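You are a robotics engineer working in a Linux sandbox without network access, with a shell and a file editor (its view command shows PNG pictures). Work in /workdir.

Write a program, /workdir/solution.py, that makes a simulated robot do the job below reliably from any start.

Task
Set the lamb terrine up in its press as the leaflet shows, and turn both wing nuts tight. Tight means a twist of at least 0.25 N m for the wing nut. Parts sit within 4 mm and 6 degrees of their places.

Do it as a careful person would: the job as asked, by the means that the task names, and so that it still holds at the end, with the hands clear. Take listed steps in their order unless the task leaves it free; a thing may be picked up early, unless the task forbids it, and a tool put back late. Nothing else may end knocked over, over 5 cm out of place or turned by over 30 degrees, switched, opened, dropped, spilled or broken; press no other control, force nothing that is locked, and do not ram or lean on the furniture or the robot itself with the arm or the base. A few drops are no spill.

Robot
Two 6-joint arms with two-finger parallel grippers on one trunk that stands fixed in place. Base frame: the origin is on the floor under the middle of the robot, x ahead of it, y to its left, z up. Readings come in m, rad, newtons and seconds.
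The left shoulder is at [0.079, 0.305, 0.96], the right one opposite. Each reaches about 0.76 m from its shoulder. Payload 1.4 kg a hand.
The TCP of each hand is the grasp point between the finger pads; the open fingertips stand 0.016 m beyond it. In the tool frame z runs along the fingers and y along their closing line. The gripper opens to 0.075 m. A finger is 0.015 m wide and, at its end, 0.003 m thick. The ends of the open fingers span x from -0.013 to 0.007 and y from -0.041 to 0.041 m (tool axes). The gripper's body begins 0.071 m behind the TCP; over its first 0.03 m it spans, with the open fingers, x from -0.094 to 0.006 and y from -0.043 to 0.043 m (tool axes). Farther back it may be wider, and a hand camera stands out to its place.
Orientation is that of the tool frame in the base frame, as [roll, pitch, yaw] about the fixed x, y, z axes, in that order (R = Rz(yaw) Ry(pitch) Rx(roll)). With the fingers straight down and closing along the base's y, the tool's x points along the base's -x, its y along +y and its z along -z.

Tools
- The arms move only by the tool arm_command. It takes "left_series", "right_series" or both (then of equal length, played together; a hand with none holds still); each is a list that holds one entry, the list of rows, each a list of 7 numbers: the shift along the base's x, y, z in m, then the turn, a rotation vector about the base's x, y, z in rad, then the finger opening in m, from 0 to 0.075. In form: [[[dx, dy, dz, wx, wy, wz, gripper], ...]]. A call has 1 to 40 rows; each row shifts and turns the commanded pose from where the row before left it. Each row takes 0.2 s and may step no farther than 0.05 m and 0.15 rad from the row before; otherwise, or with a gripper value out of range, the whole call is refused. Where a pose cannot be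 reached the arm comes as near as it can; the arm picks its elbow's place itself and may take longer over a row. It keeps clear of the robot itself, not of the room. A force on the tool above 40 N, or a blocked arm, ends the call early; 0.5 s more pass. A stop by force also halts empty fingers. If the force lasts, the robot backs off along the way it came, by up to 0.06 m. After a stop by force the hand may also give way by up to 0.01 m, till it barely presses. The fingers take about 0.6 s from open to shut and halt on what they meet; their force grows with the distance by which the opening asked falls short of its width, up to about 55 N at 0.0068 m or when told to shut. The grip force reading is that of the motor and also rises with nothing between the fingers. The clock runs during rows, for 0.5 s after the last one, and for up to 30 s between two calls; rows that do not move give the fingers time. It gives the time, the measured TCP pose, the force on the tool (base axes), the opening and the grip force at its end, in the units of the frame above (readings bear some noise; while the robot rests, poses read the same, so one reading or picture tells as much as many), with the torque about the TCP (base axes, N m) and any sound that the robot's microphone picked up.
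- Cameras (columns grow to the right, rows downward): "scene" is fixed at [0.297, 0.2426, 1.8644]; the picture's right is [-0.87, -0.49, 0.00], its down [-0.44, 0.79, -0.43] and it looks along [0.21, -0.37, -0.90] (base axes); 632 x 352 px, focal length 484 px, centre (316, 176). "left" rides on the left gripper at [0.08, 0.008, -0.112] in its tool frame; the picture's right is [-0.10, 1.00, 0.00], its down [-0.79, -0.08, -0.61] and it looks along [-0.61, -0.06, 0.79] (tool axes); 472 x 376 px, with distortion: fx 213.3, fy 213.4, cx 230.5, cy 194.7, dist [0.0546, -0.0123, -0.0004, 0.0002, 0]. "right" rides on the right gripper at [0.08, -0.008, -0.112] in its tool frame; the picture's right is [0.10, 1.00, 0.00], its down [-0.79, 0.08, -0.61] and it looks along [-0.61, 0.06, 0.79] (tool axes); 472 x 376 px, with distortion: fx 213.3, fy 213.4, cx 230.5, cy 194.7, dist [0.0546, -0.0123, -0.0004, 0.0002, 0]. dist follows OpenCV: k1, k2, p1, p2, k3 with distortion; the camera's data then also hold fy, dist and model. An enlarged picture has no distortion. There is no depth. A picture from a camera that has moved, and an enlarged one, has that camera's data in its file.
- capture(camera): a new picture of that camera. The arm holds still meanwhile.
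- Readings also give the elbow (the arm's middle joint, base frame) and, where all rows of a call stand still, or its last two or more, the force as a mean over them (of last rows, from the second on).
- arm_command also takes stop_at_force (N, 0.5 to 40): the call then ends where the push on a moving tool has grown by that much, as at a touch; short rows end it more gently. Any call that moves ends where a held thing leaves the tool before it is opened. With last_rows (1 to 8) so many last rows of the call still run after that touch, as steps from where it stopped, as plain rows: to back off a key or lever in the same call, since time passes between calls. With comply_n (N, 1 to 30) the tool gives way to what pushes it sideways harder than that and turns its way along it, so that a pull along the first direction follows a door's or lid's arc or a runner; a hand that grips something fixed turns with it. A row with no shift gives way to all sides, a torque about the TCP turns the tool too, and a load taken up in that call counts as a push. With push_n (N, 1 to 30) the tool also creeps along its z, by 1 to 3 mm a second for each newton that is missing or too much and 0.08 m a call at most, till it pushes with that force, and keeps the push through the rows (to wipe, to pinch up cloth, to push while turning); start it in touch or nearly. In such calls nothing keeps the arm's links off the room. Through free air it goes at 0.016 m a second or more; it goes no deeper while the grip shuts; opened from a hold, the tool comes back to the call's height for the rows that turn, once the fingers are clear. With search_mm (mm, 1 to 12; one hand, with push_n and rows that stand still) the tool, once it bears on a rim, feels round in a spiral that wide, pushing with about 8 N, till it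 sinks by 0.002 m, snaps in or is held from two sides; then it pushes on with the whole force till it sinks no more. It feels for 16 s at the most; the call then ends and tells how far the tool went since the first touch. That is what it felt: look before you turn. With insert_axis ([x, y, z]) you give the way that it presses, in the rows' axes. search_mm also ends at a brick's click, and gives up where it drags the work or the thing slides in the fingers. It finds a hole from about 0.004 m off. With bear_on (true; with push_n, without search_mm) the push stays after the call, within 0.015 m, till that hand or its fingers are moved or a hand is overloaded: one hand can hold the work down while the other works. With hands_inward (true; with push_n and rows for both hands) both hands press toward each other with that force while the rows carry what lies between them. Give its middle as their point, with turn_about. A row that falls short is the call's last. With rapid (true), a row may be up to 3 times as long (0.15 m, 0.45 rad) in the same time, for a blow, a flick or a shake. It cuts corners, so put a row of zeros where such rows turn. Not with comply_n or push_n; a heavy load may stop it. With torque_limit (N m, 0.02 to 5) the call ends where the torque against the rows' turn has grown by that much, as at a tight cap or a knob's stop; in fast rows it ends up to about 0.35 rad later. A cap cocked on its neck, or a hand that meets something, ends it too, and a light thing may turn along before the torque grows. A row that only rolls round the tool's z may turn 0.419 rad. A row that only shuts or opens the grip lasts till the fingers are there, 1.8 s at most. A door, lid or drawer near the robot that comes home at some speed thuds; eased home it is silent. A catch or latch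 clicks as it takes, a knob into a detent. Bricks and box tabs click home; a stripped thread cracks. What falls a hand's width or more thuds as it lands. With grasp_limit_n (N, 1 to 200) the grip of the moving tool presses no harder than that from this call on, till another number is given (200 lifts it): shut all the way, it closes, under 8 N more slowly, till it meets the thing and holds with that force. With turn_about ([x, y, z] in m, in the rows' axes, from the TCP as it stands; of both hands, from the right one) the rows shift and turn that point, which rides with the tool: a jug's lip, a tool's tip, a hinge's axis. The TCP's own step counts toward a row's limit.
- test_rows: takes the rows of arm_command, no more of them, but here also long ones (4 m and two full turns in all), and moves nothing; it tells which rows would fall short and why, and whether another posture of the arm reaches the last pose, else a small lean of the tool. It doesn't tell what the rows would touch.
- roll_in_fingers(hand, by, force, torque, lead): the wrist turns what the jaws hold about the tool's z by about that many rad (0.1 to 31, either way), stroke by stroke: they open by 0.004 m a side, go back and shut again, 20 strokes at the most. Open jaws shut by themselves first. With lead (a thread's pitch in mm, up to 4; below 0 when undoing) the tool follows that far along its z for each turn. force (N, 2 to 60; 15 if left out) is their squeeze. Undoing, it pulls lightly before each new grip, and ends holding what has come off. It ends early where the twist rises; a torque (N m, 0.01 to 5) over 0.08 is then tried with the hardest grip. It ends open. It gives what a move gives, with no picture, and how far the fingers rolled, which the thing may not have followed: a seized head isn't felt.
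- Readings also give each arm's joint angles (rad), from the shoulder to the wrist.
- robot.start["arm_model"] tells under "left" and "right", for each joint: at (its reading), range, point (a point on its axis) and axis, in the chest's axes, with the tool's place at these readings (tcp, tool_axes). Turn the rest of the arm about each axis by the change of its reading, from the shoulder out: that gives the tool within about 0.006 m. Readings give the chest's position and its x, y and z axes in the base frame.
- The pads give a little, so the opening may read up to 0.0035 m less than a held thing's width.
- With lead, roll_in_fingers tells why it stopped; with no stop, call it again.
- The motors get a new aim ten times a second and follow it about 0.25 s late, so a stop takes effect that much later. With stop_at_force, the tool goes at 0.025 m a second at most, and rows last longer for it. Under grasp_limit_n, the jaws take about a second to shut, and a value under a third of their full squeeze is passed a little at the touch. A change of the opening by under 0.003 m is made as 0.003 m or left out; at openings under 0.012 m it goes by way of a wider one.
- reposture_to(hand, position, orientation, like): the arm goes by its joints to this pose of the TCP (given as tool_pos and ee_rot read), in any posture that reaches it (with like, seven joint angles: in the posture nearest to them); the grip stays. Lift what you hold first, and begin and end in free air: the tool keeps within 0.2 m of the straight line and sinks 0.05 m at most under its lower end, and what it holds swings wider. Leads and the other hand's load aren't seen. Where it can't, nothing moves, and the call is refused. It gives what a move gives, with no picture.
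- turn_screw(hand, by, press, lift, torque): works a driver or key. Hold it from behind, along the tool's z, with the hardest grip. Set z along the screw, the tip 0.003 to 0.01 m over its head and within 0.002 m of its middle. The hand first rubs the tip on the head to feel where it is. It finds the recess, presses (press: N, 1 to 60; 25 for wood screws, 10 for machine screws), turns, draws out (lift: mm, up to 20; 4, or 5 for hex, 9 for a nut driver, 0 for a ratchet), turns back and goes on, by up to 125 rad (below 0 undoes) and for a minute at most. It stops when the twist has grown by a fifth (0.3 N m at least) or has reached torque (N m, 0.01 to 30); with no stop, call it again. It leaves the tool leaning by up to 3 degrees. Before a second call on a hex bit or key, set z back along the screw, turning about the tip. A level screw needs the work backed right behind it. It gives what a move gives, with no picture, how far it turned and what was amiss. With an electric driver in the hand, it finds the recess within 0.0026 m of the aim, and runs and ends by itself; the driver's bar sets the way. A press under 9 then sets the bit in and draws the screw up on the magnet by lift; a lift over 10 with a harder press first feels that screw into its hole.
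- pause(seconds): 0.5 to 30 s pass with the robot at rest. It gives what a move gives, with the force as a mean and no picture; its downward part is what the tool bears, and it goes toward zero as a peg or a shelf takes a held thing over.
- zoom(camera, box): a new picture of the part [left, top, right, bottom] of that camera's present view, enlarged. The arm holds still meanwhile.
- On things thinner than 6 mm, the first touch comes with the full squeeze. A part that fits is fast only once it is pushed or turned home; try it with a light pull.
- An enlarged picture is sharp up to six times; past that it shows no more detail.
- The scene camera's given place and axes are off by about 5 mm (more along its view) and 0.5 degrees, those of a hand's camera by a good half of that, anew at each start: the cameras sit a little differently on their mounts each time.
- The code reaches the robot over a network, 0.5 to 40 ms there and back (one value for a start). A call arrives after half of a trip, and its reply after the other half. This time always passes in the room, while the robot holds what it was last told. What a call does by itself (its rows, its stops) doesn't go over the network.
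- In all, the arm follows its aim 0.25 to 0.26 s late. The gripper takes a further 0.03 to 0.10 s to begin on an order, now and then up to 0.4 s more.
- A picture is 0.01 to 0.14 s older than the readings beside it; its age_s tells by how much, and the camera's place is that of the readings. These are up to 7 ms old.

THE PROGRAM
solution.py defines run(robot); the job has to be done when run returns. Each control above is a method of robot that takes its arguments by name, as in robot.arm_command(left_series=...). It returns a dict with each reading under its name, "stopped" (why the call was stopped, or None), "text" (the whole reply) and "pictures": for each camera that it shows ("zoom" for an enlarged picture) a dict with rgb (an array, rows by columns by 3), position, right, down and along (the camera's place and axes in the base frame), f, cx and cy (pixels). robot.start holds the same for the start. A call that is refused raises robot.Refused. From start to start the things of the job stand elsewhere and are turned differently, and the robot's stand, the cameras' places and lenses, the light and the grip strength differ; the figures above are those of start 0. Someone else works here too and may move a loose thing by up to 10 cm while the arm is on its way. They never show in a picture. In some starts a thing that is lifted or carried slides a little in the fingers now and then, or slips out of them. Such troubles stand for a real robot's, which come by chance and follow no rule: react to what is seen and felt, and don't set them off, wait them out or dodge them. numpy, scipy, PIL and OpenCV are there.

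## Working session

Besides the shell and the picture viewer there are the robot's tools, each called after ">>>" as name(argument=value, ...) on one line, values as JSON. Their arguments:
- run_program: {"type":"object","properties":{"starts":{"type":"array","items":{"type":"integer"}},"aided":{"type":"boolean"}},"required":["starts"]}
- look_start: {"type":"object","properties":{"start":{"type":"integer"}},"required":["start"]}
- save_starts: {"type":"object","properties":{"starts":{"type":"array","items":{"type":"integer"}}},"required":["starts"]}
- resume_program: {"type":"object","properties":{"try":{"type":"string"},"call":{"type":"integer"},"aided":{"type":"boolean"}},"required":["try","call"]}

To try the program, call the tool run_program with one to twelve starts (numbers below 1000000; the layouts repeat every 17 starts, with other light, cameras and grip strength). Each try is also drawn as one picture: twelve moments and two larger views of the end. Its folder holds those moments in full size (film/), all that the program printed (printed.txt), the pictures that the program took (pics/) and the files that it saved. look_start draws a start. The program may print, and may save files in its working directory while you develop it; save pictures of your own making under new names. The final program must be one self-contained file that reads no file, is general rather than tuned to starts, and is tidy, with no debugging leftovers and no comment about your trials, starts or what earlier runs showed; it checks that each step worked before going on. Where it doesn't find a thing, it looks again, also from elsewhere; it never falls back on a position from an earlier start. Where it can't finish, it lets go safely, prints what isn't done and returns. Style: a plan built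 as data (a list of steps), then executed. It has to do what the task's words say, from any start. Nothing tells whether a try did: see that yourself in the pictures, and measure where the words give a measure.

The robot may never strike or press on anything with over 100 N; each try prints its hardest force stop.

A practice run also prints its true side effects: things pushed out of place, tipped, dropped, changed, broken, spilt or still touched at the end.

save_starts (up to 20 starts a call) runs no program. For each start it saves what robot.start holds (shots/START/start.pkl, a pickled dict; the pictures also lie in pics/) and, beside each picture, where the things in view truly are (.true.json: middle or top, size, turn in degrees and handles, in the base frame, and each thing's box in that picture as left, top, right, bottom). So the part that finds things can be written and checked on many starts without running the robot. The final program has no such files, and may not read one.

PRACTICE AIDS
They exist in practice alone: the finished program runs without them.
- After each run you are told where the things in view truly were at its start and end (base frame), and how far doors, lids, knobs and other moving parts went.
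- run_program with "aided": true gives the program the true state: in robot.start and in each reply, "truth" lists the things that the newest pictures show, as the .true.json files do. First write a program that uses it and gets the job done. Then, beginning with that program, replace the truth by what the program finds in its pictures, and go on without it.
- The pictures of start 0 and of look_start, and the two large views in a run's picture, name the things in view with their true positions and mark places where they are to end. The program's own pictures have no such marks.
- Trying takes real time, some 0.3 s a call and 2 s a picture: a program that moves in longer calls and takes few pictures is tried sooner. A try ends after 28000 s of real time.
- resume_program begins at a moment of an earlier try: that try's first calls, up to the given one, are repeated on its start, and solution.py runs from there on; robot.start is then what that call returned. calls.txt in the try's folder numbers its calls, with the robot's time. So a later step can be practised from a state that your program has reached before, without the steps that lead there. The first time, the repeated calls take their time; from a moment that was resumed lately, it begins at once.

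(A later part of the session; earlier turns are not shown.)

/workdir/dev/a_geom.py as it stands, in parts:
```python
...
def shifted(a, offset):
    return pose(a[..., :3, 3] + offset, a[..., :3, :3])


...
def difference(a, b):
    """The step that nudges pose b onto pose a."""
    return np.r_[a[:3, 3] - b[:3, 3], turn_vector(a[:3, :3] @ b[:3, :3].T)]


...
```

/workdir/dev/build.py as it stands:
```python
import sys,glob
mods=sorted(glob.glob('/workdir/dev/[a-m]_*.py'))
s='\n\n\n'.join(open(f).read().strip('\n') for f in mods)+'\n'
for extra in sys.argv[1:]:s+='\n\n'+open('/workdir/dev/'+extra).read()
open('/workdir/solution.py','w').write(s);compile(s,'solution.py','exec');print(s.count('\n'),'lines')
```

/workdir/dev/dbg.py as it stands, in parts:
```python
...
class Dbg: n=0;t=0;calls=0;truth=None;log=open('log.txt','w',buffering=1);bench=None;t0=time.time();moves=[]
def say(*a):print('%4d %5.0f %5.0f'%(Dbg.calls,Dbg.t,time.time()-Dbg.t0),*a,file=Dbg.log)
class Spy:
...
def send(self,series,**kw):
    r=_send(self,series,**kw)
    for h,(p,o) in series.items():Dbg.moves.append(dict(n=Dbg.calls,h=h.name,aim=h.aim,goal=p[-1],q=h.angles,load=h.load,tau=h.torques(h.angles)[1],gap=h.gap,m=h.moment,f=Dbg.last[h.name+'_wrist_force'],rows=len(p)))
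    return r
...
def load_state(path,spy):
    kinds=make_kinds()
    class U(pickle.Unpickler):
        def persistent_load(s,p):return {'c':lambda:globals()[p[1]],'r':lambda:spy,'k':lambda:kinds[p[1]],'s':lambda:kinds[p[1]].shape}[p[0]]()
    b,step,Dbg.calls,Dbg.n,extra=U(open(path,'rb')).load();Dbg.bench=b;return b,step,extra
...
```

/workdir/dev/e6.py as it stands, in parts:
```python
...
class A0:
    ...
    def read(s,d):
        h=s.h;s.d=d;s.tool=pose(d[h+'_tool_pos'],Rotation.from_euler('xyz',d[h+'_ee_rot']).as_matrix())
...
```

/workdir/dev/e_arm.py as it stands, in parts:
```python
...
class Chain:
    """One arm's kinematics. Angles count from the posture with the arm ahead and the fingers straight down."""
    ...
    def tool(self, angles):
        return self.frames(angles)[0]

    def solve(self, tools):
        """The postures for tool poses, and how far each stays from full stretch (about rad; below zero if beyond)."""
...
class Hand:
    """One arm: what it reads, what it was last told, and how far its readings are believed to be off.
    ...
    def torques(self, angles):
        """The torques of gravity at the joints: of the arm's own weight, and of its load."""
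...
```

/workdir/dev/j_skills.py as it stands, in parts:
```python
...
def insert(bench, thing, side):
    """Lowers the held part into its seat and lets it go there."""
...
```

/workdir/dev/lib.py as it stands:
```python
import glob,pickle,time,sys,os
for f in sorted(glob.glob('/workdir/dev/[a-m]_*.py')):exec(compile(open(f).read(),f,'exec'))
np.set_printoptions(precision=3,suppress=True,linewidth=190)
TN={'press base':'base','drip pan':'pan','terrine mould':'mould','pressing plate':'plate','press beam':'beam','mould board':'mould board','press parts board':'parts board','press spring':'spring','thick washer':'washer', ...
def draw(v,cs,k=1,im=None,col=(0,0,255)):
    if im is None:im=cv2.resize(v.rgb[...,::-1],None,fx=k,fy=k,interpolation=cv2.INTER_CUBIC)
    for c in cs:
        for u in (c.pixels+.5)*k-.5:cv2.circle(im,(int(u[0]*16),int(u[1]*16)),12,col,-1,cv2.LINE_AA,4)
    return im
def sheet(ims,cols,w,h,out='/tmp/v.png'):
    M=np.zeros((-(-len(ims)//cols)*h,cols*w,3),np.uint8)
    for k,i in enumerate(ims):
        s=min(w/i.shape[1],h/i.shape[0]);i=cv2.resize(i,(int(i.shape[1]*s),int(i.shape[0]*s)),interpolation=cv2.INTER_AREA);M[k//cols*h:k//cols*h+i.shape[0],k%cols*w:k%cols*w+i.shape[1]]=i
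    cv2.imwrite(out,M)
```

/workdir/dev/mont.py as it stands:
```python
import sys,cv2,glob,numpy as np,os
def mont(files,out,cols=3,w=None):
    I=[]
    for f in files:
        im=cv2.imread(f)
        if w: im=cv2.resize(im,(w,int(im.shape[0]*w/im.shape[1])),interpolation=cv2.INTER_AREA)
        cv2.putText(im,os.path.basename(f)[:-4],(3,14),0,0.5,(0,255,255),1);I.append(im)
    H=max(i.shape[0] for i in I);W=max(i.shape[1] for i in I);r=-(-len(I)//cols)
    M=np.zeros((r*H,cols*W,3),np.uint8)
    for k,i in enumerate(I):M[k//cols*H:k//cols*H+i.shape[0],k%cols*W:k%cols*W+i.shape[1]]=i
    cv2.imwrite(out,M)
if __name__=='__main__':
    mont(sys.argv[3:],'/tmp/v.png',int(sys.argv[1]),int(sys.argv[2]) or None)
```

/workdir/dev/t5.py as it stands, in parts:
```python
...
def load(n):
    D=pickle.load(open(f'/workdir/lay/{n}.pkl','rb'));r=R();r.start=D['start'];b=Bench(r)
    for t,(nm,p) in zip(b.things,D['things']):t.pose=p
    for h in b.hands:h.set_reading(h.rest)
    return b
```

```bash
cd /workdir/dev; cat > /tmp/lag.py <<'E'
import sys,pickle,numpy as np
sys.path.insert(0,'/workdir/dev')
from lib import *
np.set_printoptions(precision=3,suppress=True,linewidth=200)
st=pickle.load(open('/workdir/shots/0/start.pkl','rb'))
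ch={n:Chain(st['arm_model'][n],np.array(st['chest position'])) for n in('left','right')}
for r in sys.argv[1:]:
    M=pickle.load(open(f'/workdir/runs/{r}/moves.pkl','rb'));print(r,len(M))
    for m in M:
        if m['load']>.6:
            d=difference(ch[m['h']].tool(m['aim']),ch[m['h']].tool(m['q']))
            print(m['n'],m['h'][0],m['rows'],'dq',m['aim']-m['q'],'lag %.0f rot %.2f'%(np.linalg.norm(d[:3])*1e3,np.linalg.norm(d[3:])),'z%.3f'%ch[m['h']].tool(m['q'])[2,3],'ff',-m['tau']/Hand.STIFFNESS if 0 else '')
E
python /tmp/lag.py 010_start12 010_start1 010_start7 | cut -c1-120 | awk 'NR<200' | head -90; grep -n "arm_command" /workdir/runs/011_start0/calls.txt | tail -3 | cut -c1-300
```

```text
010_start12 187
90 l 8 dq [ 0.007 -0.066 -0.05  -0.052 -0.026  0.012] lag 65 rot 0.17 z0.850 ff 
90 r 8 dq [-0.006 -0.066 -0.042 -0.082  0.034 -0.009] lag 72 rot 0.19 z0.837 ff 
91 l 3 dq [ 0.013 -0.082 -0.044 -0.103 -0.044  0.017] lag 80 rot 0.22 z0.852 ff 
91 r 3 dq [-0.01  -0.076 -0.045 -0.121  0.044 -0.005] lag 88 rot 0.24 z0.840 ff 
92 l 3 dq [ 0.011 -0.083 -0.047 -0.124 -0.051  0.014] lag 87 rot 0.25 z0.859 ff 
92 r 3 dq [-0.013 -0.076 -0.044 -0.126  0.052 -0.001] lag 89 rot 0.25 z0.850 ff 
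93 l 8 dq [ 0.007 -0.072 -0.074 -0.099 -0.045  0.009] lag 85 rot 0.24 z0.922 ff 
93 r 8 dq [-0.013 -0.079 -0.041 -0.121  0.048 -0.003] lag 86 rot 0.24 z0.915 ff 
94 l 2 dq [ 0.004 -0.069 -0.062 -0.129 -0.048  0.007] lag 85 rot 0.26 z0.930 ff 
94 r 2 dq [-0.015 -0.07  -0.04  -0.117  0.049 -0.002] lag 80 rot 0.23 z0.923 ff 
95 l 2 dq [ 0.003 -0.065 -0.06  -0.124 -0.053  0.003] lag 82 rot 0.25 z0.930 ff 
95 r 2 dq [-0.014 -0.062 -0.045 -0.111  0.043 -0.001] lag 76 rot 0.22 z0.923 ff 
96 l 11 dq [ 0.013 -0.067 -0.045 -0.132 -0.061  0.001] lag 73 rot 0.25 z0.928 ff 
96 r 11 dq [-0.006 -0.062 -0.04  -0.123  0.023 -0.007] lag 74 rot 0.22 z0.920 ff 
97 l 2 dq [ 0.014 -0.064 -0.048 -0.124 -0.064  0.   ] lag 72 rot 0.24 z0.926 ff 
97 r 2 dq [-0.008 -0.058 -0.041 -0.121  0.018 -0.008] lag 72 rot 0.22 z0.919 ff 
98 l 2 dq [ 0.014 -0.063 -0.048 -0.124 -0.065  0.003] lag 71 rot 0.24 z0.926 ff 
98 r 2 dq [-0.01  -0.055 -0.041 -0.122  0.015 -0.007] lag 71 rot 0.21 z0.919 ff 
99 l 10 dq [ 0.011 -0.055 -0.046 -0.118 -0.065  0.004] lag 62 rot 0.23 z0.927 ff 
99 r 10 dq [-0.011 -0.055 -0.033 -0.125  0.011 -0.002] lag 68 rot 0.21 z0.920 ff 
100 l 2 dq [ 0.01  -0.053 -0.049 -0.119 -0.065  0.007] lag 62 rot 0.22 z0.927 ff 
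100 r 2 dq [-0.014 -0.053 -0.034 -0.12   0.007  0.002] lag 66 rot 0.21 z0.919 ff 
101 l 2 dq [ 0.01  -0.051 -0.049 -0.119 -0.066  0.008] lag 62 rot 0.22 z0.927 ff 
101 r 2 dq [-0.015 -0.051 -0.032 -0.122 -0.     0.003] lag 65 rot 0.21 z0.919 ff 
102 l 10 dq [ 0.013 -0.043 -0.043 -0.106 -0.07   0.001] lag 51 rot 0.20 z0.929 ff 
102 r 10 dq [-0.005 -0.049 -0.028 -0.121 -0.018 -0.   ] lag 62 rot 0.20 z0.921 ff 
103 l 2 dq [ 0.012 -0.038 -0.047 -0.104 -0.069  0.001] lag 51 rot 0.20 z0.929 ff 
103 r 2 dq [-0.007 -0.047 -0.026 -0.12  -0.022  0.   ] lag 60 rot 0.20 z0.920 ff 
104 l 2 dq [ 0.011 -0.034 -0.051 -0.101 -0.068  0.002] lag 51 rot 0.20 z0.929 ff 
104 r 2 dq [-0.009 -0.045 -0.029 -0.112 -0.021  0.006] lag 59 rot 0.19 z0.919 ff 
105 l 7 dq [ 0.017 -0.03  -0.041 -0.095 -0.081 -0.003] lag 44 rot 0.18 z0.932 ff 
105 r 7 dq [-0.011 -0.043 -0.029 -0.11  -0.02   0.01 ] lag 58 rot 0.19 z0.920 ff 
106 l 7 dq [ 0.012 -0.017 -0.046 -0.094 -0.068 -0.004] lag 45 rot 0.17 z0.874 ff 
106 r 7 dq [-0.013 -0.029 -0.028 -0.117 -0.02   0.006] lag 54 rot 0.18 z0.863 ff 
109 l 3 dq [ 0.007 -0.025 -0.043 -0.095 -0.061  0.005] lag 46 rot 0.17 z0.871 ff 
109 r 3 dq [-0.017 -0.027 -0.022 -0.133 -0.013  0.01 ] lag 55 rot 0.19 z0.857 ff 
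110 l 2 dq [ 0.004 -0.031 -0.042 -0.091 -0.06   0.01 ] lag 45 rot 0.17 z0.871 ff 
110 r 2 dq [-0.017 -0.03  -0.024 -0.117 -0.018  0.013] lag 53 rot 0.18 z0.854 ff 
111 l 2 dq [ 0.006 -0.034 -0.04  -0.092 -0.062  0.007] lag 45 rot 0.17 z0.871 ff 
111 r 2 dq [-0.015 -0.032 -0.022 -0.118 -0.024  0.014] lag 53 rot 0.18 z0.854 ff 
112 l 6 dq [-0.002 -0.014 -0.027 -0.101 -0.064  0.001] lag 39 rot 0.16 z0.859 ff 
112 r 6 dq [-0.016 -0.01  -0.023 -0.115 -0.032  0.006] lag 45 rot 0.16 z0.844 ff 
010_start1 71
86 l 9 dq [ 0.    -0.072 -0.041 -0.073  0.003  0.004] lag 76 rot 0.18 z0.853 ff 
86 r 9 dq [-0.004 -0.075 -0.031 -0.078  0.021 -0.014] lag 74 rot 0.18 z0.822 ff 
87 l 3 dq [ 0.001 -0.083 -0.042 -0.121  0.009  0.005] lag 94 rot 0.25 z0.854 ff 
87 r 3 dq [-0.009 -0.087 -0.036 -0.12   0.036 -0.018] lag 92 rot 0.24 z0.823 ff 
88 l 3 dq [ 0.004 -0.087 -0.042 -0.154  0.008  0.005] lag 104 rot 0.28 z0.859 ff 
88 r 3 dq [-0.011 -0.09  -0.041 -0.15   0.049 -0.021] lag 103 rot 0.28 z0.828 ff 
89 l 6 dq [ 0.003 -0.083 -0.05  -0.153  0.007  0.005] lag 103 rot 0.29 z0.903 ff 
89 r 6 dq [-0.011 -0.086 -0.056 -0.129  0.041 -0.017] lag 101 rot 0.27 z0.871 ff 
90 l 2 dq [0. 0. 0. 0. 0. 0.] lag 0 rot 0.00 z0.857 ff 
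90 r 2 dq [0. 0. 0. 0. 0. 0.] lag 0 rot 0.00 z0.827 ff 
010_start7 59
85 l 11 dq [0. 0. 0. 0. 0. 0.] lag 0 rot 0.00 z0.848 ff 
85 r 11 dq [0. 0. 0. 0. 0. 0.] lag 0 rot 0.00 z0.855 ff 
55:55 114.6 s arm_command
56:56 119.5 s arm_command
57:57 122.4 s arm_command
```

```bash
cd /workdir/dev; cat > r4.py <<'E'
def run(robot):
    spy=Spy(robot);b,_,_=load_state('/workdir/runs/011_start0/state00.pkl',spy);holds=b.hands
    q0={h:h.angles for h in holds};z0={h:h.read[:3,3] for h in holds}
    def go(name,loads,rise=0,pull=0,**kw):
        ser={}
        for h in holds:
            h.trim=np.zeros(6);T=h.chain.tool(q0[h]);n=len(loads)
            qs=h.chain.solve(shifted(T,np.c_[-np.broadcast_to(pull,n),np.zeros(n),np.broadcast_to(rise,n)]))[0]
            h.load=1.0;d=h.torques(qs)[1]/h.STIFFNESS;h.load=0
            ser[h]=(qs-d*np.array(loads)[:,None],0)
        t=Dbg.t
        try:r=b.send(ser,**kw)
        except spy.Refused as e:say(name,'REFUSED',e);return 'refused'
        say(name,kw,'n',len(loads),'dt %.1f'%(Dbg.t-t),[('lag %.0f'%(np.linalg.norm(h.chain.tool(ser[h][0][-1])[:3,3]-h.read[:3,3])*1e3),((h.read[:3,3]-z0[h])*1e3).round(),(ser[h][0][-1]-h.angles)[1:5],float(np.round(Dbg.last[h.name+'_wrist_force'][2]))) for h in holds]);return r
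    def down(l,r):
        if l:go('down',[l]*3+list(np.linspace(l,0,4)),np.r_[r*2/3,r/3,0,0,0,0,0])
        else:go('rest',[0,0])
    up=[.3,.6,.9,1.1]
    for kw in ({},):
        s=np.sin(np.linspace(0,np.pi,16))
        r=go('loop',up+[1.1]*16+[.8,.5,.25,0],np.r_[[0]*4,.04*s,[0]*4],np.r_[[0]*4,.04*s,[0]*4],**kw);down(0,0)
    for kw in ({},{'rapid':True},{'comply_n':30},{'stop_at_force':40},{'torque_limit':5},{'push_n':1,'insert_axis':[0,1,0]}):
        r=go('up',up+[1.1]*2,[0,0,0,.01,.02,.03],**kw)
        r=r or go('hold',[1.1]*4,.03,**kw) or go('creep',[1.1]*6,np.linspace(.03,.036,6),**kw)
        down(0 if r else 1.1,.036)
E
python build.py dbg.py r4.py
```

```text
2275 lines
```

>>> resume_program(try="011_start0", call=43)

```text
start 0: the program ran to its end; ended at 123 s after 14 calls; force stops 0; side effects: press base is still touched; picture: runs/012_start0/film.png
truly, at the start (base frame, m): press base middle [0.739, -0.085, 0.816], turned -97.0 degrees; drip pan middle [0.57, 0.065, 0.748], turned -90.0 degrees; terrine mould middle [0.474, 0.037, 0.77], turned 93.0 degrees; pressing plate middle [0.515, -0.077, 0.758], turned 0.0 degrees; press beam middle [0.583, -0.275, 0.748], turned -90.0 degrees; press spring middle [0.625, -0.139, 0.745], turned -56.0 degrees; thick washer middle [0.515, -0.31, 0.749], turned 90.0 degrees; press spring middle [0.5, -0.214, 0.755], turned -15.0 degrees; thick washer middle [0.515, -0.37, 0.749], turned 90.0 degrees; wing nut middle [0.413, -0.129, 0.742], turned -114.0 degrees; wing nut middle [0.442, -0.398, 0.748], turned 125.0 degrees; spout cap middle [0.442, 0.31, 0.748], turned 90.0 degrees; goat cheese round middle [0.417, 0.523, 0.748], turned 90.0 degrees; mixing wheel middle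 [0.442, 0.225, 0.754], turned 90.0 degrees; shaker lid middle [0.527, 0.318, 0.766], turned 90.0 degrees; drying board middle [0.487, 0.27, 0.739], turned -90.0 degrees
truly, at the end (base frame, m): press base middle [0.732, -0.076, 0.817], turned -96.0 degrees; drip pan middle [0.57, 0.065, 0.748], turned -90.0 degrees; terrine mould middle [0.474, 0.037, 0.77], turned 93.0 degrees; pressing plate middle [0.515, -0.077, 0.758], turned 0.0 degrees; press beam middle [0.583, -0.275, 0.748], turned -90.0 degrees; press spring middle [0.63, -0.14, 0.745], turned -60.0 degrees; press spring middle [0.5, -0.214, 0.755], turned -15.0 degrees; wing nut middle [0.413, -0.129, 0.742], turned -114.0 degrees; shaker beaker middle [0.63, 0.22, 0.796], turned -90.0 degrees; terrine press leaflet middle [0.964, -0.22, 0.863], turned -91.0 degrees; mould board middle [0.515, 0.025, 0.735], turned -90.0 degrees; press parts board middle [0.515, -0.275, 0.743], turned -90.0 degrees; gravy shaker leaflet middle [0.944, 0.22, 0.863], turned -90.0 degrees; sealing ring middle [0.527, 0.225, 0.75], turned 90.0 degrees; drying board middle [0.487, 0.27, 0.739], turned -90.0 degrees; shaker lid middle [0.527, 0.318, 0.766], turned 90.0 degrees
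```

```bash
cd /workdir; grep -v "stops so far: [0-9]*'\]" runs/012_start0/log.txt | grep -v TEXT | sed 's/array//g; s/; the commanded pose is now the measured one//' | cut -c1-260
```

```text
  44    99   121 loop {} n 24 dt 99.1 [('lag 2', ([-1., -1., -1.]), ([ 0.  ,  0.01, -0.03,  0.  ]), 5.0), ('lag 4', ([-3., -2., -0.]), ([ 0.01, -0.02, -0.01, -0.  ]), 2.0)]
  45   100   123 rest {} n 2 dt 0.9 [('lag 2', ([-1., -1., -0.]), ([ 0.  ,  0.02, -0.04,  0.  ]), 1.0), ('lag 4', ([-3., -1., -0.]), ([ 0.01, -0.02, -0.01,  0.  ]), 3.0)]
  46   102   130 STOPPED stopped in row 6 (left hand): the arm was blocked
  46   102   130 up {} n 6 dt 2.5 [('lag 195', ([-9.,  1.,  2.]), ([-0.1 , -0.09, -0.31,  0.01]), -0.0), ('lag 178', ([-12.,  -0.,   2.]), ([-0.1 , -0.07, -0.31, -0.01]), -1.0)]
  47   104   133 rest {} n 2 dt 1.0 [('lag 5', ([ 4., -1.,  3.]), ([-0.03,  0.08, -0.05,  0.  ]), -0.0), ('lag 3', ([ 1., -0.,  3.]), ([ 0.  , -0.  ,  0.02,  0.  ]), 2.0)]
  48   105   138 STOPPED stopped in row 4 (left hand): the arm was blocked
  48   105   138 up {'rapid': True} n 6 dt 1.7 [('lag 206', ([  8.,  -2., -10.]), ([-0.36,  0.3 , -0.34,  0.  ]), -1.0), ('lag 176', ([ 9., -2.,  1.]), ([-0.19,  0.01, -0.2 ,  0.02]), 0.0)]
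  49   106   141 rest {} n 2 dt 1.0 [('lag 12', ([ 0., -1., 12.]), ([ 0.03, -0.04,  0.04,  0.  ]), -1.0), ('lag 4', ([3., 1., 0.]), ([-0.02,  0.01,  0.03, -0.  ]), -3.0)]
  50   108   147 STOPPED stopped in row 6 (left hand): the arm was blocked
  50   108   147 up {'comply_n': 30} n 6 dt 2.2 [('lag 180', ([-3., -3., 17.]), ([-0.12, -0.06, -0.28,  0.01]), -2.0), ('lag 179', ([-6., -2.,  0.]), ([-0.13, -0.04, -0.29, -0.  ]), -2.0)]
  51   109   149 rest {} n 2 dt 0.9 [('lag 3', ([ 2., -2., -2.]), ([-0.04,  0.11, -0.1 , -0.01]), 3.0), ('lag 1', ([ 1.,  0., -1.]), ([-0.01,  0.01, -0.01,  0.01]), -0.0)]
  52   116   168 STOPPED stopped in row 4 (left hand): the arm was blocked
  52   116   168 up {'stop_at_force': 40} n 6 dt 6.4 [('lag 199', ([ 6., -1., -3.]), ([-0.28,  0.19, -0.35, -0.  ]), 3.0), ('lag 177', ([12., -0., -1.]), ([-0.21,  0.04, -0.22, -0.01]), 0.0)]
  53   117   170 rest {} n 2 dt 0.9 [('lag 34', ([ 6., -4., 33.]), ([ 0.02, -0.01,  0.09,  0.  ]), 2.0), ('lag 5', ([5., 1., 1.]), ([-0.02,  0.01,  0.05, -0.  ]), -3.0)]
  54   119   176 STOPPED stopped in row 6 (left hand): the arm was blocked
  54   119   176 up {'torque_limit': 5} n 6 dt 2.2 [('lag 198', ([-5., -3., -1.]), ([-0.15, -0.02, -0.3 ,  0.01]), 0.0), ('lag 180', ([-7., -3., -1.]), ([-0.13, -0.04, -0.3 , -0.01]), -1.0)]
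  55   120   179 rest {} n 2 dt 1.1 [('lag 4', ([ 1., -2., -3.]), ([-0.03,  0.06, -0.05, -0.  ]), 3.0), ('lag 1', ([ 0., -1., -1.]), ([-0.  ,  0.  , -0.01,  0.01]), -0.0)]
  56   122   185 STOPPED stopped in row 4 (left hand): the arm was blocked
  56   122   185 up {'push_n': 1, 'insert_axis': [0, 1, 0]} n 6 dt 2.3 [('lag 205', ([ 8.,  3., -9.]), ([-0.3 ,  0.2 , -0.31,  0.01]), -2.0), ('lag 178', ([10.,  8., -2.]), ([-0.21,  0.05, -0.23,  0.01]), -0.0)]
  57   123   188 rest {} n 2 dt 0.9 [('lag 29', ([ 7.,  0., 29.]), ([ 0.02, -0.  ,  0.08,  0.01]), 2.0), ('lag 7', ([ 2.,  7., -1.]), ([-0.02,  0.  ,  0.04, -0.01]), -4.0)]
```

```bash
cd /workdir/dev
cat > r4.py <<'E'
def run(robot):
    spy=Spy(robot);b,_,_=load_state('/workdir/runs/011_start0/state00.pkl',spy);holds=b.hands;Dbg.t=92
    q0={h:h.angles for h in holds}
    def go(name,loads,share,hands):
        ser={}
        for h in hands:
            h.trim=np.zeros(6);h.load=1.0;d=h.torques(q0[h])[1]/h.STIFFNESS*share;h.load=0
            ser[h]=(q0[h]-d*np.array(loads)[:,None],0)
        t=Dbg.t;r=b.send(ser);h=hands[0];d=difference(h.chain.tool(ser[h][0][-1]),h.chain.tool(q0[h] if r else h.angles))
        if name:say(name,'%.2f'%loads[-1],'n',len(loads),'dt %.1f'%(Dbg.t-t),'lag %.0f rot %.2f'%(np.linalg.norm(d[:3])*1e3,np.linalg.norm(d[3:])),(ser[h][0][-1]-(q0[h] if r else h.angles))[1:4],'moved',(difference(h.read,h.chain.tool(q0[h]))[:3]*1e3).round(),(r or '')[:20])
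        return r
    for name,share,ls,hands in (('up',1,np.arange(.3,.9,.05),holds),('down',1,-np.arange(.3,1.2,.1),holds[:1]),('shoulder',np.array([1,1,1,0,0,0]),-np.arange(.6,2.2,.15),holds[:1]),('wrist',np.array([1,.3,.3,1,1,1]),-np.arange(.6,1.8,.1),holds[:1])):
        last=0
        for l in ls:
            if go(name,list(np.linspace(last,l,6 if last==0 else 2))+[l]*12,share,hands):last=0;break
            last=l
        go('',np.linspace(last,0,10),share,hands)
E
python build.py dbg.py r4.py
```

```text
2267 lines
```

>>> resume_program(try="011_start0", call=43)

```text
start 0: the program ran to its end; ended at 185 s after 27 calls; force stops 0; side effects: press base is still touched; picture: runs/013_start0/film.png
truly, at the start (base frame, m): press base middle [0.739, -0.085, 0.816], turned -97.0 degrees; drip pan middle [0.57, 0.065, 0.748], turned -90.0 degrees; terrine mould middle [0.474, 0.037, 0.77], turned 93.0 degrees; pressing plate middle [0.515, -0.077, 0.758], turned 0.0 degrees; press beam middle [0.583, -0.275, 0.748], turned -90.0 degrees; press spring middle [0.625, -0.139, 0.745], turned -56.0 degrees; thick washer middle [0.515, -0.31, 0.749], turned 90.0 degrees; press spring middle [0.5, -0.214, 0.755], turned -15.0 degrees; thick washer middle [0.515, -0.37, 0.749], turned 90.0 degrees; wing nut middle [0.413, -0.129, 0.742], turned -114.0 degrees; wing nut middle [0.442, -0.398, 0.748], turned 125.0 degrees; spout cap middle [0.442, 0.31, 0.748], turned 90.0 degrees; goat cheese round middle [0.417, 0.523, 0.748], turned 90.0 degrees; mixing wheel middle [0.442, 0.225, 0.754], turned 90.0 degrees; shaker lid middle [0.527, 0.318, 0.766], turned 90.0 degrees; drying board middle [0.487, 0.27, 0.739], turned -90.0 degrees
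truly, at the end (base frame, m): press base middle [0.738, -0.084, 0.816], turned -97.0 degrees; drip pan middle [0.57, 0.065, 0.748], turned -90.0 degrees; terrine mould middle [0.474, 0.037, 0.77], turned 93.0 degrees; pressing plate middle [0.515, -0.077, 0.758], turned 0.0 degrees; press beam middle [0.583, -0.275, 0.748], turned -90.0 degrees; press spring middle [0.625, -0.139, 0.745], turned -56.0 degrees; press spring middle [0.5, -0.214, 0.755], turned -15.0 degrees; wing nut middle [0.413, -0.129, 0.742], turned -114.0 degrees; terrine press leaflet middle [0.964, -0.22, 0.863], turned -91.0 degrees; shaker beaker middle [0.63, 0.22, 0.796], turned -90.0 degrees; press parts board middle [0.515, -0.275, 0.743], turned -90.0 degrees; mould board middle [0.515, 0.025, 0.735], turned -90.0 degrees; gravy shaker leaflet middle [0.944, 0.22, 0.863], turned -90.0 degrees; sealing ring middle [0.527, 0.225, 0.75], turned 90.0 degrees; drying board middle [0.487, 0.27, 0.739], turned -90.0 degrees; wooden tray middle [0.56, -0.555, 0.747], turned -90.0 degrees
```

```bash
cd /workdir; grep -v "TEXT\|STOPPED" runs/013_start0/log.txt | cut -c1-160
```

```text
  44    98    19 up 0.30 n 18 dt 5.8 lag 44 rot 0.11 [-0.04  0.01 -0.08] moved [ 1. -1.  1.] 
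  45   101    27 up 0.35 n 14 dt 3.3 lag 52 rot 0.13 [-0.04  0.   -0.09] moved [ 1. -1.  1.] 
  46   104    36 up 0.40 n 14 dt 3.3 lag 59 rot 0.15 [-0.04 -0.01 -0.1 ] moved [ 1. -1.  2.] 
  47   108    46 up 0.45 n 14 dt 3.3 lag 66 rot 0.16 [-0.05 -0.   -0.11] moved [ 1. -1.  2.] 
  48   111    55 up 0.50 n 14 dt 3.4 lag 73 rot 0.18 [-0.04 -0.03 -0.11] moved [ 0. -1.  3.] 
  49   114    65 up 0.55 n 14 dt 3.3 lag 80 rot 0.20 [-0.05 -0.03 -0.12] moved [ 1. -1.  3.] 
  50   118    77 up 0.60 n 14 dt 3.3 lag 88 rot 0.21 [-0.05 -0.05 -0.12] moved [ 0. -1.  3.] 
  51   121    87 up 0.65 n 14 dt 3.4 lag 95 rot 0.23 [-0.05 -0.06 -0.13] moved [-0. -1.  3.] 
  52   125    99 up 0.70 n 14 dt 3.8 lag 106 rot 0.26 [-0.06 -0.04 -0.16] moved [-2. -1. -0.] stopped in row 14 (l
  54   132   119 down -0.30 n 18 dt 4.1 lag 43 rot 0.10 [0.04 0.   0.07] moved [-2. -0. -2.] 
  55   135   132 down -0.40 n 14 dt 3.4 lag 58 rot 0.14 [0.04 0.03 0.07] moved [-1. -0. -3.] 
  56   138   141 down -0.50 n 14 dt 3.3 lag 72 rot 0.17 [0.05 0.02 0.1 ] moved [-2.  0. -3.] 
  57   142   149 down -0.60 n 14 dt 3.3 lag 87 rot 0.21 [0.05 0.04 0.11] moved [-1. -0. -4.] 
  58   145   158 down -0.70 n 14 dt 3.8 lag 105 rot 0.26 [0.06 0.04 0.16] moved [-1. -1.  0.] stopped in row 14 (l
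  60   152   174 shoulder -0.60 n 18 dt 4.2 lag 55 rot 0.12 [ 0.05 -0.    0.07] moved [-1. -0. -2.] 
  61   155   181 shoulder -0.75 n 14 dt 3.3 lag 69 rot 0.15 [0.06 0.01 0.09] moved [-1. -1. -3.] 
  62   159   189 shoulder -0.90 n 14 dt 3.3 lag 83 rot 0.19 [0.07 0.01 0.11] moved [-0. -1. -4.] 
  63   162   199 shoulder -1.05 n 14 dt 3.4 lag 97 rot 0.23 [0.06 0.03 0.14] moved [ 1. -1. -5.] 
  64   166   210 shoulder -1.20 n 14 dt 3.8 lag 115 rot 0.18 [0.11 0.07 0.  ] moved [ 2. -1. -1.] stopped in row 14 (l
  66   172   229 wrist -0.60 n 18 dt 4.1 lag 48 rot 0.14 [0.03 0.   0.11] moved [-2. -0. -2.] 
  67   176   238 wrist -0.70 n 14 dt 3.3 lag 56 rot 0.16 [ 0.04 -0.01  0.13] moved [-3. -0. -2.] 
  68   179   246 wrist -0.80 n 14 dt 3.4 lag 64 rot 0.18 [0.04 0.   0.14] moved [-3.  0. -2.] 
  69   183   257 wrist -0.90 n 14 dt 3.8 lag 75 rot 0.25 [0.02 0.02 0.21] moved [-2. -1. -0.] stopped in row 14 (l
```

```bash
cd /workdir
ls runs/010_start12/film | head -20; grep -n "carry_base\|site" runs/010_start12/log.txt | cut -c1-200; awk '$1>=105 && $1<=124' runs/010_start12/log.txt | cut -c1-200
```

```text
00_0s.png
01_45s.png
02_67s.png
03_88s.png
04_113s.png
05_136s.png
06_153s.png
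07_181s.png
08_218s.png
09_267s.png
10_319s.png
11_356s.png
9:  27    67   149 site [299 166 740 t0 y90] [('mould', '[584 268 730 t0 y0]'), ('plate', '[509 -182 730 t0 y90]')]
47:  73   144   279 carry_base [299 166 740 t0 y90]
 105   188   365   settle -2.6 -0.2 0.4 a0.8 -2.0 0.3 0.1 a0.5 > 0x > -2.6 -0.2 0.4 a0.8 -2.0 0.3 0.1 a0.5
 106   190   369   settle -2.2 -1.0 1.5 a0.3 -3.2 -0.2 3.2 a0.3 > 0x > -2.2 -1.0 1.5 a0.3 -3.2 -0.2 3.2 a0.3
 107   190   370   see 26 left f311 z3.5 mould_b 0.65 parts_b 0.67 *base 0.66(14 2 2|2/1) mould 0.78 pan 0.77 plate 0.81 beam 0.80 spring 0.80 spring 0.35 nut 0.71 nut 0.62 washer 0.64 washer 0.76
 108   190   371   see 27 right f318 z5.4 mould_b 0.99 *base 0.65(14 3 3|2/1) mould 0.75 pan 0.82
 111   194   378   settle -3.5 1.8 0.8 a2.6 -10.5 0.8 8.1 a2.6 > 3x > -1.6 -0.2 -0.9 a0.7 -1.1 -0.8 -2.0 a0.7
 116   201   394   see 28 left f344 z2.8 mould_b 0.74 parts_b 0.76 *base 0.56(16 4 6|1/3) mould 0.80 pan 0.70 plate 0.77 beam 0.77 spring 0.80 spring 0.71 nut 0.77 nut 0.60 washer 0.49 washer 0.62
 117   201   395   see 29 right f316 z3.7 mould_b 0.60 *base 0.64(16 4 6|1/3) mould 0.78 pan 0.85
 118   201   396   see 30 left f348 z2.0 mould_b 0.81 parts_b 0.75 *base 0.47(16 4 4|0/3) mould 0.78 pan 0.71 plate 0.80 beam 0.77 spring 0.79 spring 0.69 nut 0.76 nut 0.66 washer 0.47 washer 0.66
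 119   201   397   see 31 right f343 z0.8 *base 0.53(16 4 4|0/3) mould 0.80 pan 0.85
 119   201   397 STATE 3 call 119
 119   201   397 take pan
 119   201   397 route pan
 119   201   398    -> left lean 10 w2 [391 211 761 t170 y88] to [296 166 764 t0 y90]
 123   218   419   see 32 left f376 z1.6 mould_b 0.55 base 0.82 mould 0.88 *pan 0.23(8 49 -1|0/0)
```

View /workdir/runs/010_start12/film.png

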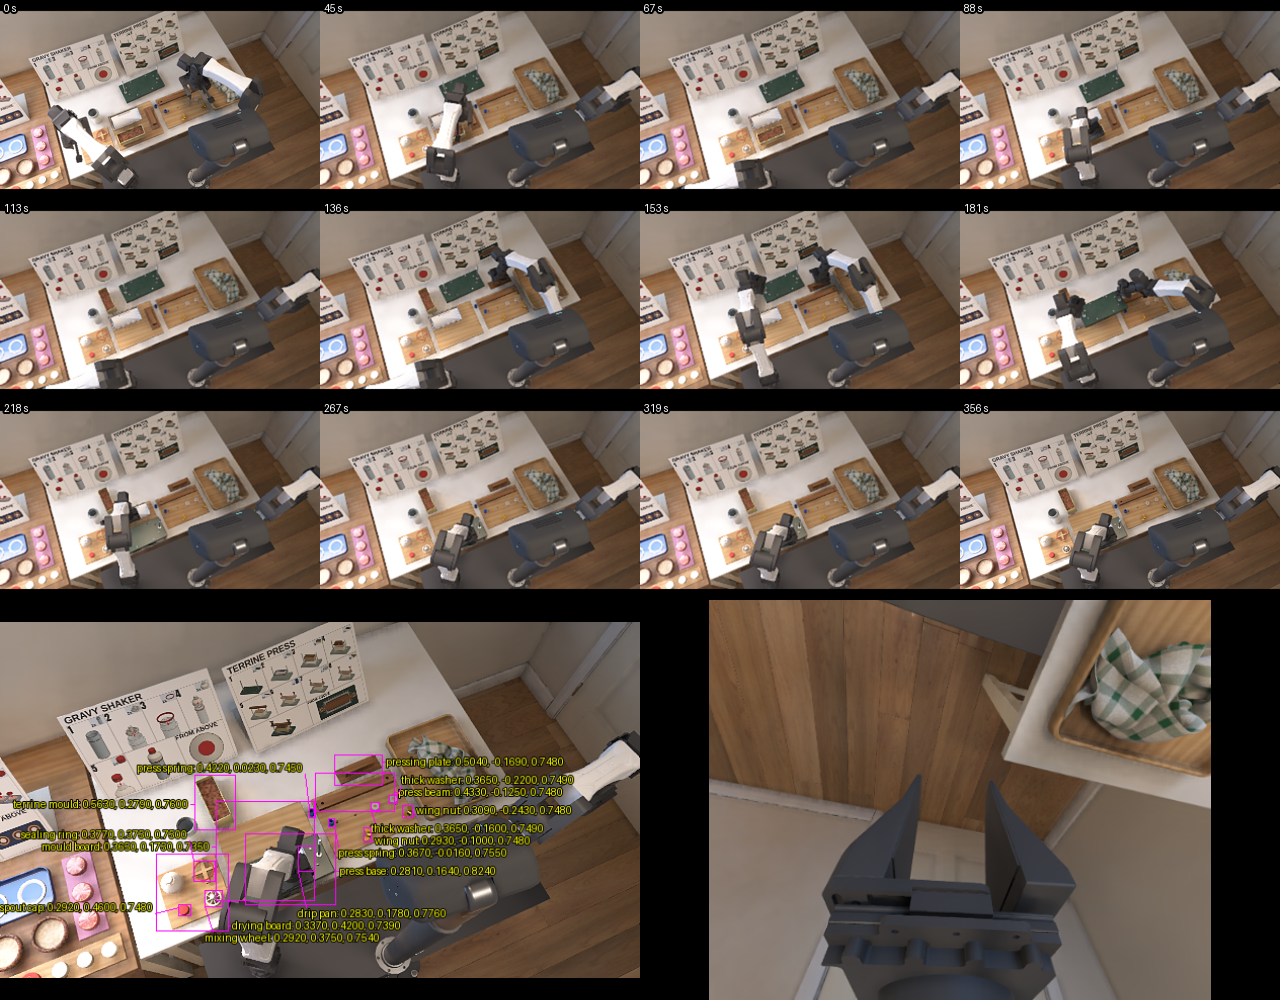

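```bash
cd /workdir; ls runs/011_start0/pics | tail -12; ls runs/005_start5/pics | head -50; python - <<'E'
import json
T=json.load(open('/workdir/shots/0/pics/000_scene.true.json'))['things']
print([t for t in T if t['name']=='press base'])
E
cd dev; python mont.py 2 640 ../runs/011_start0/see009.jpg ../runs/011_start0/see011.jpg ../runs/010_start12/see026.jpg ../runs/010_start12/see032.jpg
```

```text
030_zoom.json
030_zoom.png
032_zoom.json
032_zoom.png
039_zoom.json
039_zoom.png
042_zoom.json
042_zoom.png
044_zoom.json
044_zoom.png
045_zoom.json
045_zoom.png
000_left.json
000_left.png
000_right.json
000_right.png
000_scene.json
000_scene.png
006_right.json
006_right.png
007_zoom.json
007_zoom.png
012_right.json
012_right.png
013_zoom.json
013_zoom.png
018_right.json
018_right.png
019_zoom.json
019_zoom.png
023_right.json
023_right.png
024_zoom.json
024_zoom.png
029_right.json
029_right.png
030_zoom.json
030_zoom.png
035_right.json
035_right.png
036_zoom.json
036_zoom.png
041_right.json
041_right.png
042_zoom.json
042_zoom.png
046_right.json
046_right.png
047_zoom.json
047_zoom.png
052_right.json
052_right.png
053_zoom.json
053_zoom.png
058_right.json
058_right.png
059_zoom.json
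059_zoom.png
063_right.json
063_right.png
064_zoom.json
064_zoom.png
[{'name': 'press base', 'centre': [0.739, -0.085, 0.816], 'size': [0.26, 0.125, 0.172], 'yaw': -97.0, 'tilt': 0, 'foot_top_z': [0.73, 0.902], 'box': [176, 124, 281, 241]}]
```

View /tmp/v.png

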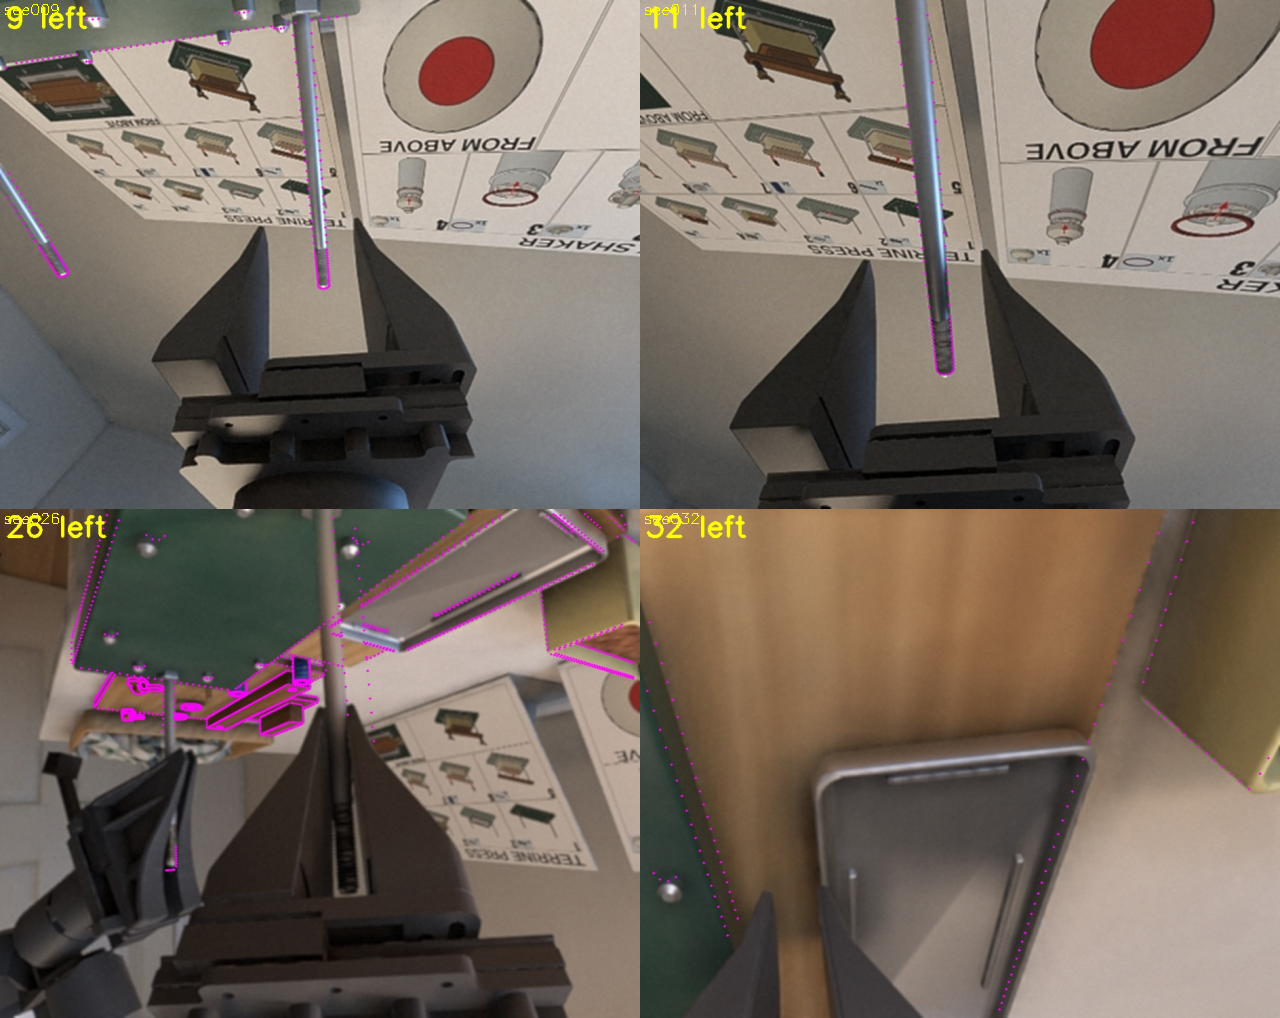

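```bash
cd /workdir; ls runs/001_start0/pics runs/003_start5/pics runs/004_start12/pics runs/006_start7/pics | grep png | tr '\n' ' '; cd dev; python - <<'E'
import glob,json,numpy as np
from PIL import Image
# pictures from low hand cameras
for r in ['003_start5','004_start12','005_start5','006_start7','006_start10','011_start0','010_start12','010_start3']:
    for j in sorted(glob.glob(f'../runs/{r}/pics/*.json')):
        if 'true' in j:continue
        d=json.load(open(j));p=d.get('position')
        if p and p[2]<0.86 and 'left' in j+'left':print(j[8:],np.round(p,2),np.round(d['along'],2),round(d['f']))
E
```

```text
000_left.png 000_right.png 000_scene.png 001_zoom.png 002_zoom.png 003_zoom.png 004_zoom.png 005_zoom.png 006_zoom.png 007_zoom.png 008_zoom.png 000_left.png 000_right.png 000_scene.png 035_right.png 037_right.png 039_right.png 040_zoom.png 043_scene.png 044_zoom.png 045_zoom.png 046_zoom.png 047_zoom.png 048_zoom.png 000_left.png 000_right.png 000_scene.png 002_right.png 004_right.png 007_right.png 009_right.png 011_left.png 014_left.png 016_left.png 018_left.png 020_scene.png 022_scene.png 024_scene.png 026_scene.png 028_scene.png 030_scene.png 036_scene.png 000_left.png 000_right.png 000_scene.png 003_scene.png 004_zoom.png 005_zoom.png 006_zoom.png 007_zoom.png 010_right.png 012_right.png 015_right.png 017_right.png 019_right.png 021_right.png 024_right.png 026_right.png 028_right.png 030_right.png 033_right.png 035_right.png 038_right.png 040_right.png 043_right.png 045_right.png 047_right.png 049_right.png 052_right.png 054_right.png 056_right.png 059_right.png 061_right.png 063_right.png 066_right.png 068_right.png 070_right.png 073_right.png 075_right.png 077_right.png 080_right.png 082_right.png 085_right.png 087_right.png 089_right.png 091_right.png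 094_right.png 096_right.png 098_right.png 101_right.png 103_right.png 106_right.png 108_right.png 110_right.png 112_right.png 115_right.png 117_right.png 119_right.png 122_right.png 124_right.png 126_right.png 129_right.png 131_right.png 133_right.png 138_left.png 141_left.png 143_left.png 145_left.png 148_left.png 150_left.png 152_left.png 154_left.png 156_left.png 159_left.png 161_left.png 163_left.png 165_left.png 168_left.png 170_left.png 172_left.png 174_left.png 176_left.png 178_left.png 181_left.png 183_left.png 185_left.png 187_left.png 190_left.png 192_left.png 194_left.png 196_left.png 198_left.png 200_left.png 202_left.png 205_left.png 207_left.png 209_left.png 211_left.png 213_left.png 215_left.png 218_left.png 220_left.png 222_left.png 225_left.png 227_left.png 229_left.png 231_left.png 233_left.png 235_left.png 237_left.png 240_left.png 242_left.png 244_left.png 246_left.png 249_left.png 251_left.png 253_left.png 255_left.png 262_left.png 263_scene.png 265_left.png 266_scene.png 268_left.png 269_scene.png 271_left.png 272_scene.png 274_left.png 275_scene.png 277_left.png 278_scene.png 004_start12/pics/004_right.json [ 0.42 -0.12  0.82] [0.93 0.35 0.09] 213
004_start12/pics/007_right.json [ 0.46 -0.1   0.79] [0.93 0.35 0.09] 213
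004_start12/pics/009_right.json [ 0.46 -0.11  0.79] [0.93 0.35 0.09] 213
004_start12/pics/014_left.json [0.4  0.2  0.82] [ 0.97 -0.24  0.09] 213
004_start12/pics/016_left.json [0.44 0.19 0.79] [ 0.97 -0.24  0.09] 213
004_start12/pics/018_left.json [0.44 0.19 0.79] [ 0.97 -0.22  0.09] 213
011_start0/pics/039_zoom.json [0.61 0.07 0.78] [ 0.8  -0.33  0.5 ] 221
011_start0/pics/042_zoom.json [ 0.57 -0.23  0.78] [0.92 0.11 0.37] 242
011_start0/pics/044_zoom.json [0.65 0.06 0.78] [ 0.79 -0.32  0.52] 276
011_start0/pics/045_zoom.json [ 0.62 -0.21  0.78] [0.91 0.11 0.39] 274
010_start12/pics/070_zoom.json [0.25 0.06 0.85] [ 0.83  0.08 -0.55] 499
010_start12/pics/095_zoom.json [ 0.52 -0.22  0.84] [0.37 0.92 0.14] 320
010_start12/pics/096_zoom.json [ 0.52 -0.22  0.84] [0.37 0.92 0.14] 280
010_start12/pics/097_zoom.json [ 0.52 -0.22  0.84] [0.37 0.92 0.14] 309
010_start12/pics/100_zoom.json [ 0.54 -0.18  0.82] [0.35 0.92 0.16] 335
010_start12/pics/127_zoom.json [ 0.23 -0.06  0.85] [0.4  0.9  0.17] 318
010_start12/pics/138_zoom.json [ 0.22 -0.1   0.84] [0.33 0.92 0.2 ] 316
010_start12/pics/140_zoom.json [ 0.22 -0.1   0.84] [0.33 0.92 0.2 ] 343
010_start12/pics/155_zoom.json [0.4  0.27 0.85] [-0.1  -0.75 -0.65] 522
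010_start3/pics/075_zoom.json [ 0.53 -0.23  0.83] [0.35 0.92 0.16] 312
```

```bash
cd /workdir/dev; python - <<'E'
import cv2,numpy as np
f=['004_start12/pics/009_right.png','004_start12/pics/018_left.png','010_start12/pics/100_zoom.png','010_start12/pics/138_zoom.png']
ims=[cv2.resize(cv2.imread('../runs/'+x),None,fx=1.4,fy=1.4,interpolation=cv2.INTER_CUBIC)[::-1,::-1] for x in f]
ims=[(255*(i/255.)**.7).astype(np.uint8) for i in ims]
cv2.imwrite('/tmp/v.png',np.vstack([np.hstack(ims[:2]),np.hstack(ims[2:])]))
E
```

```text
(no output)
```

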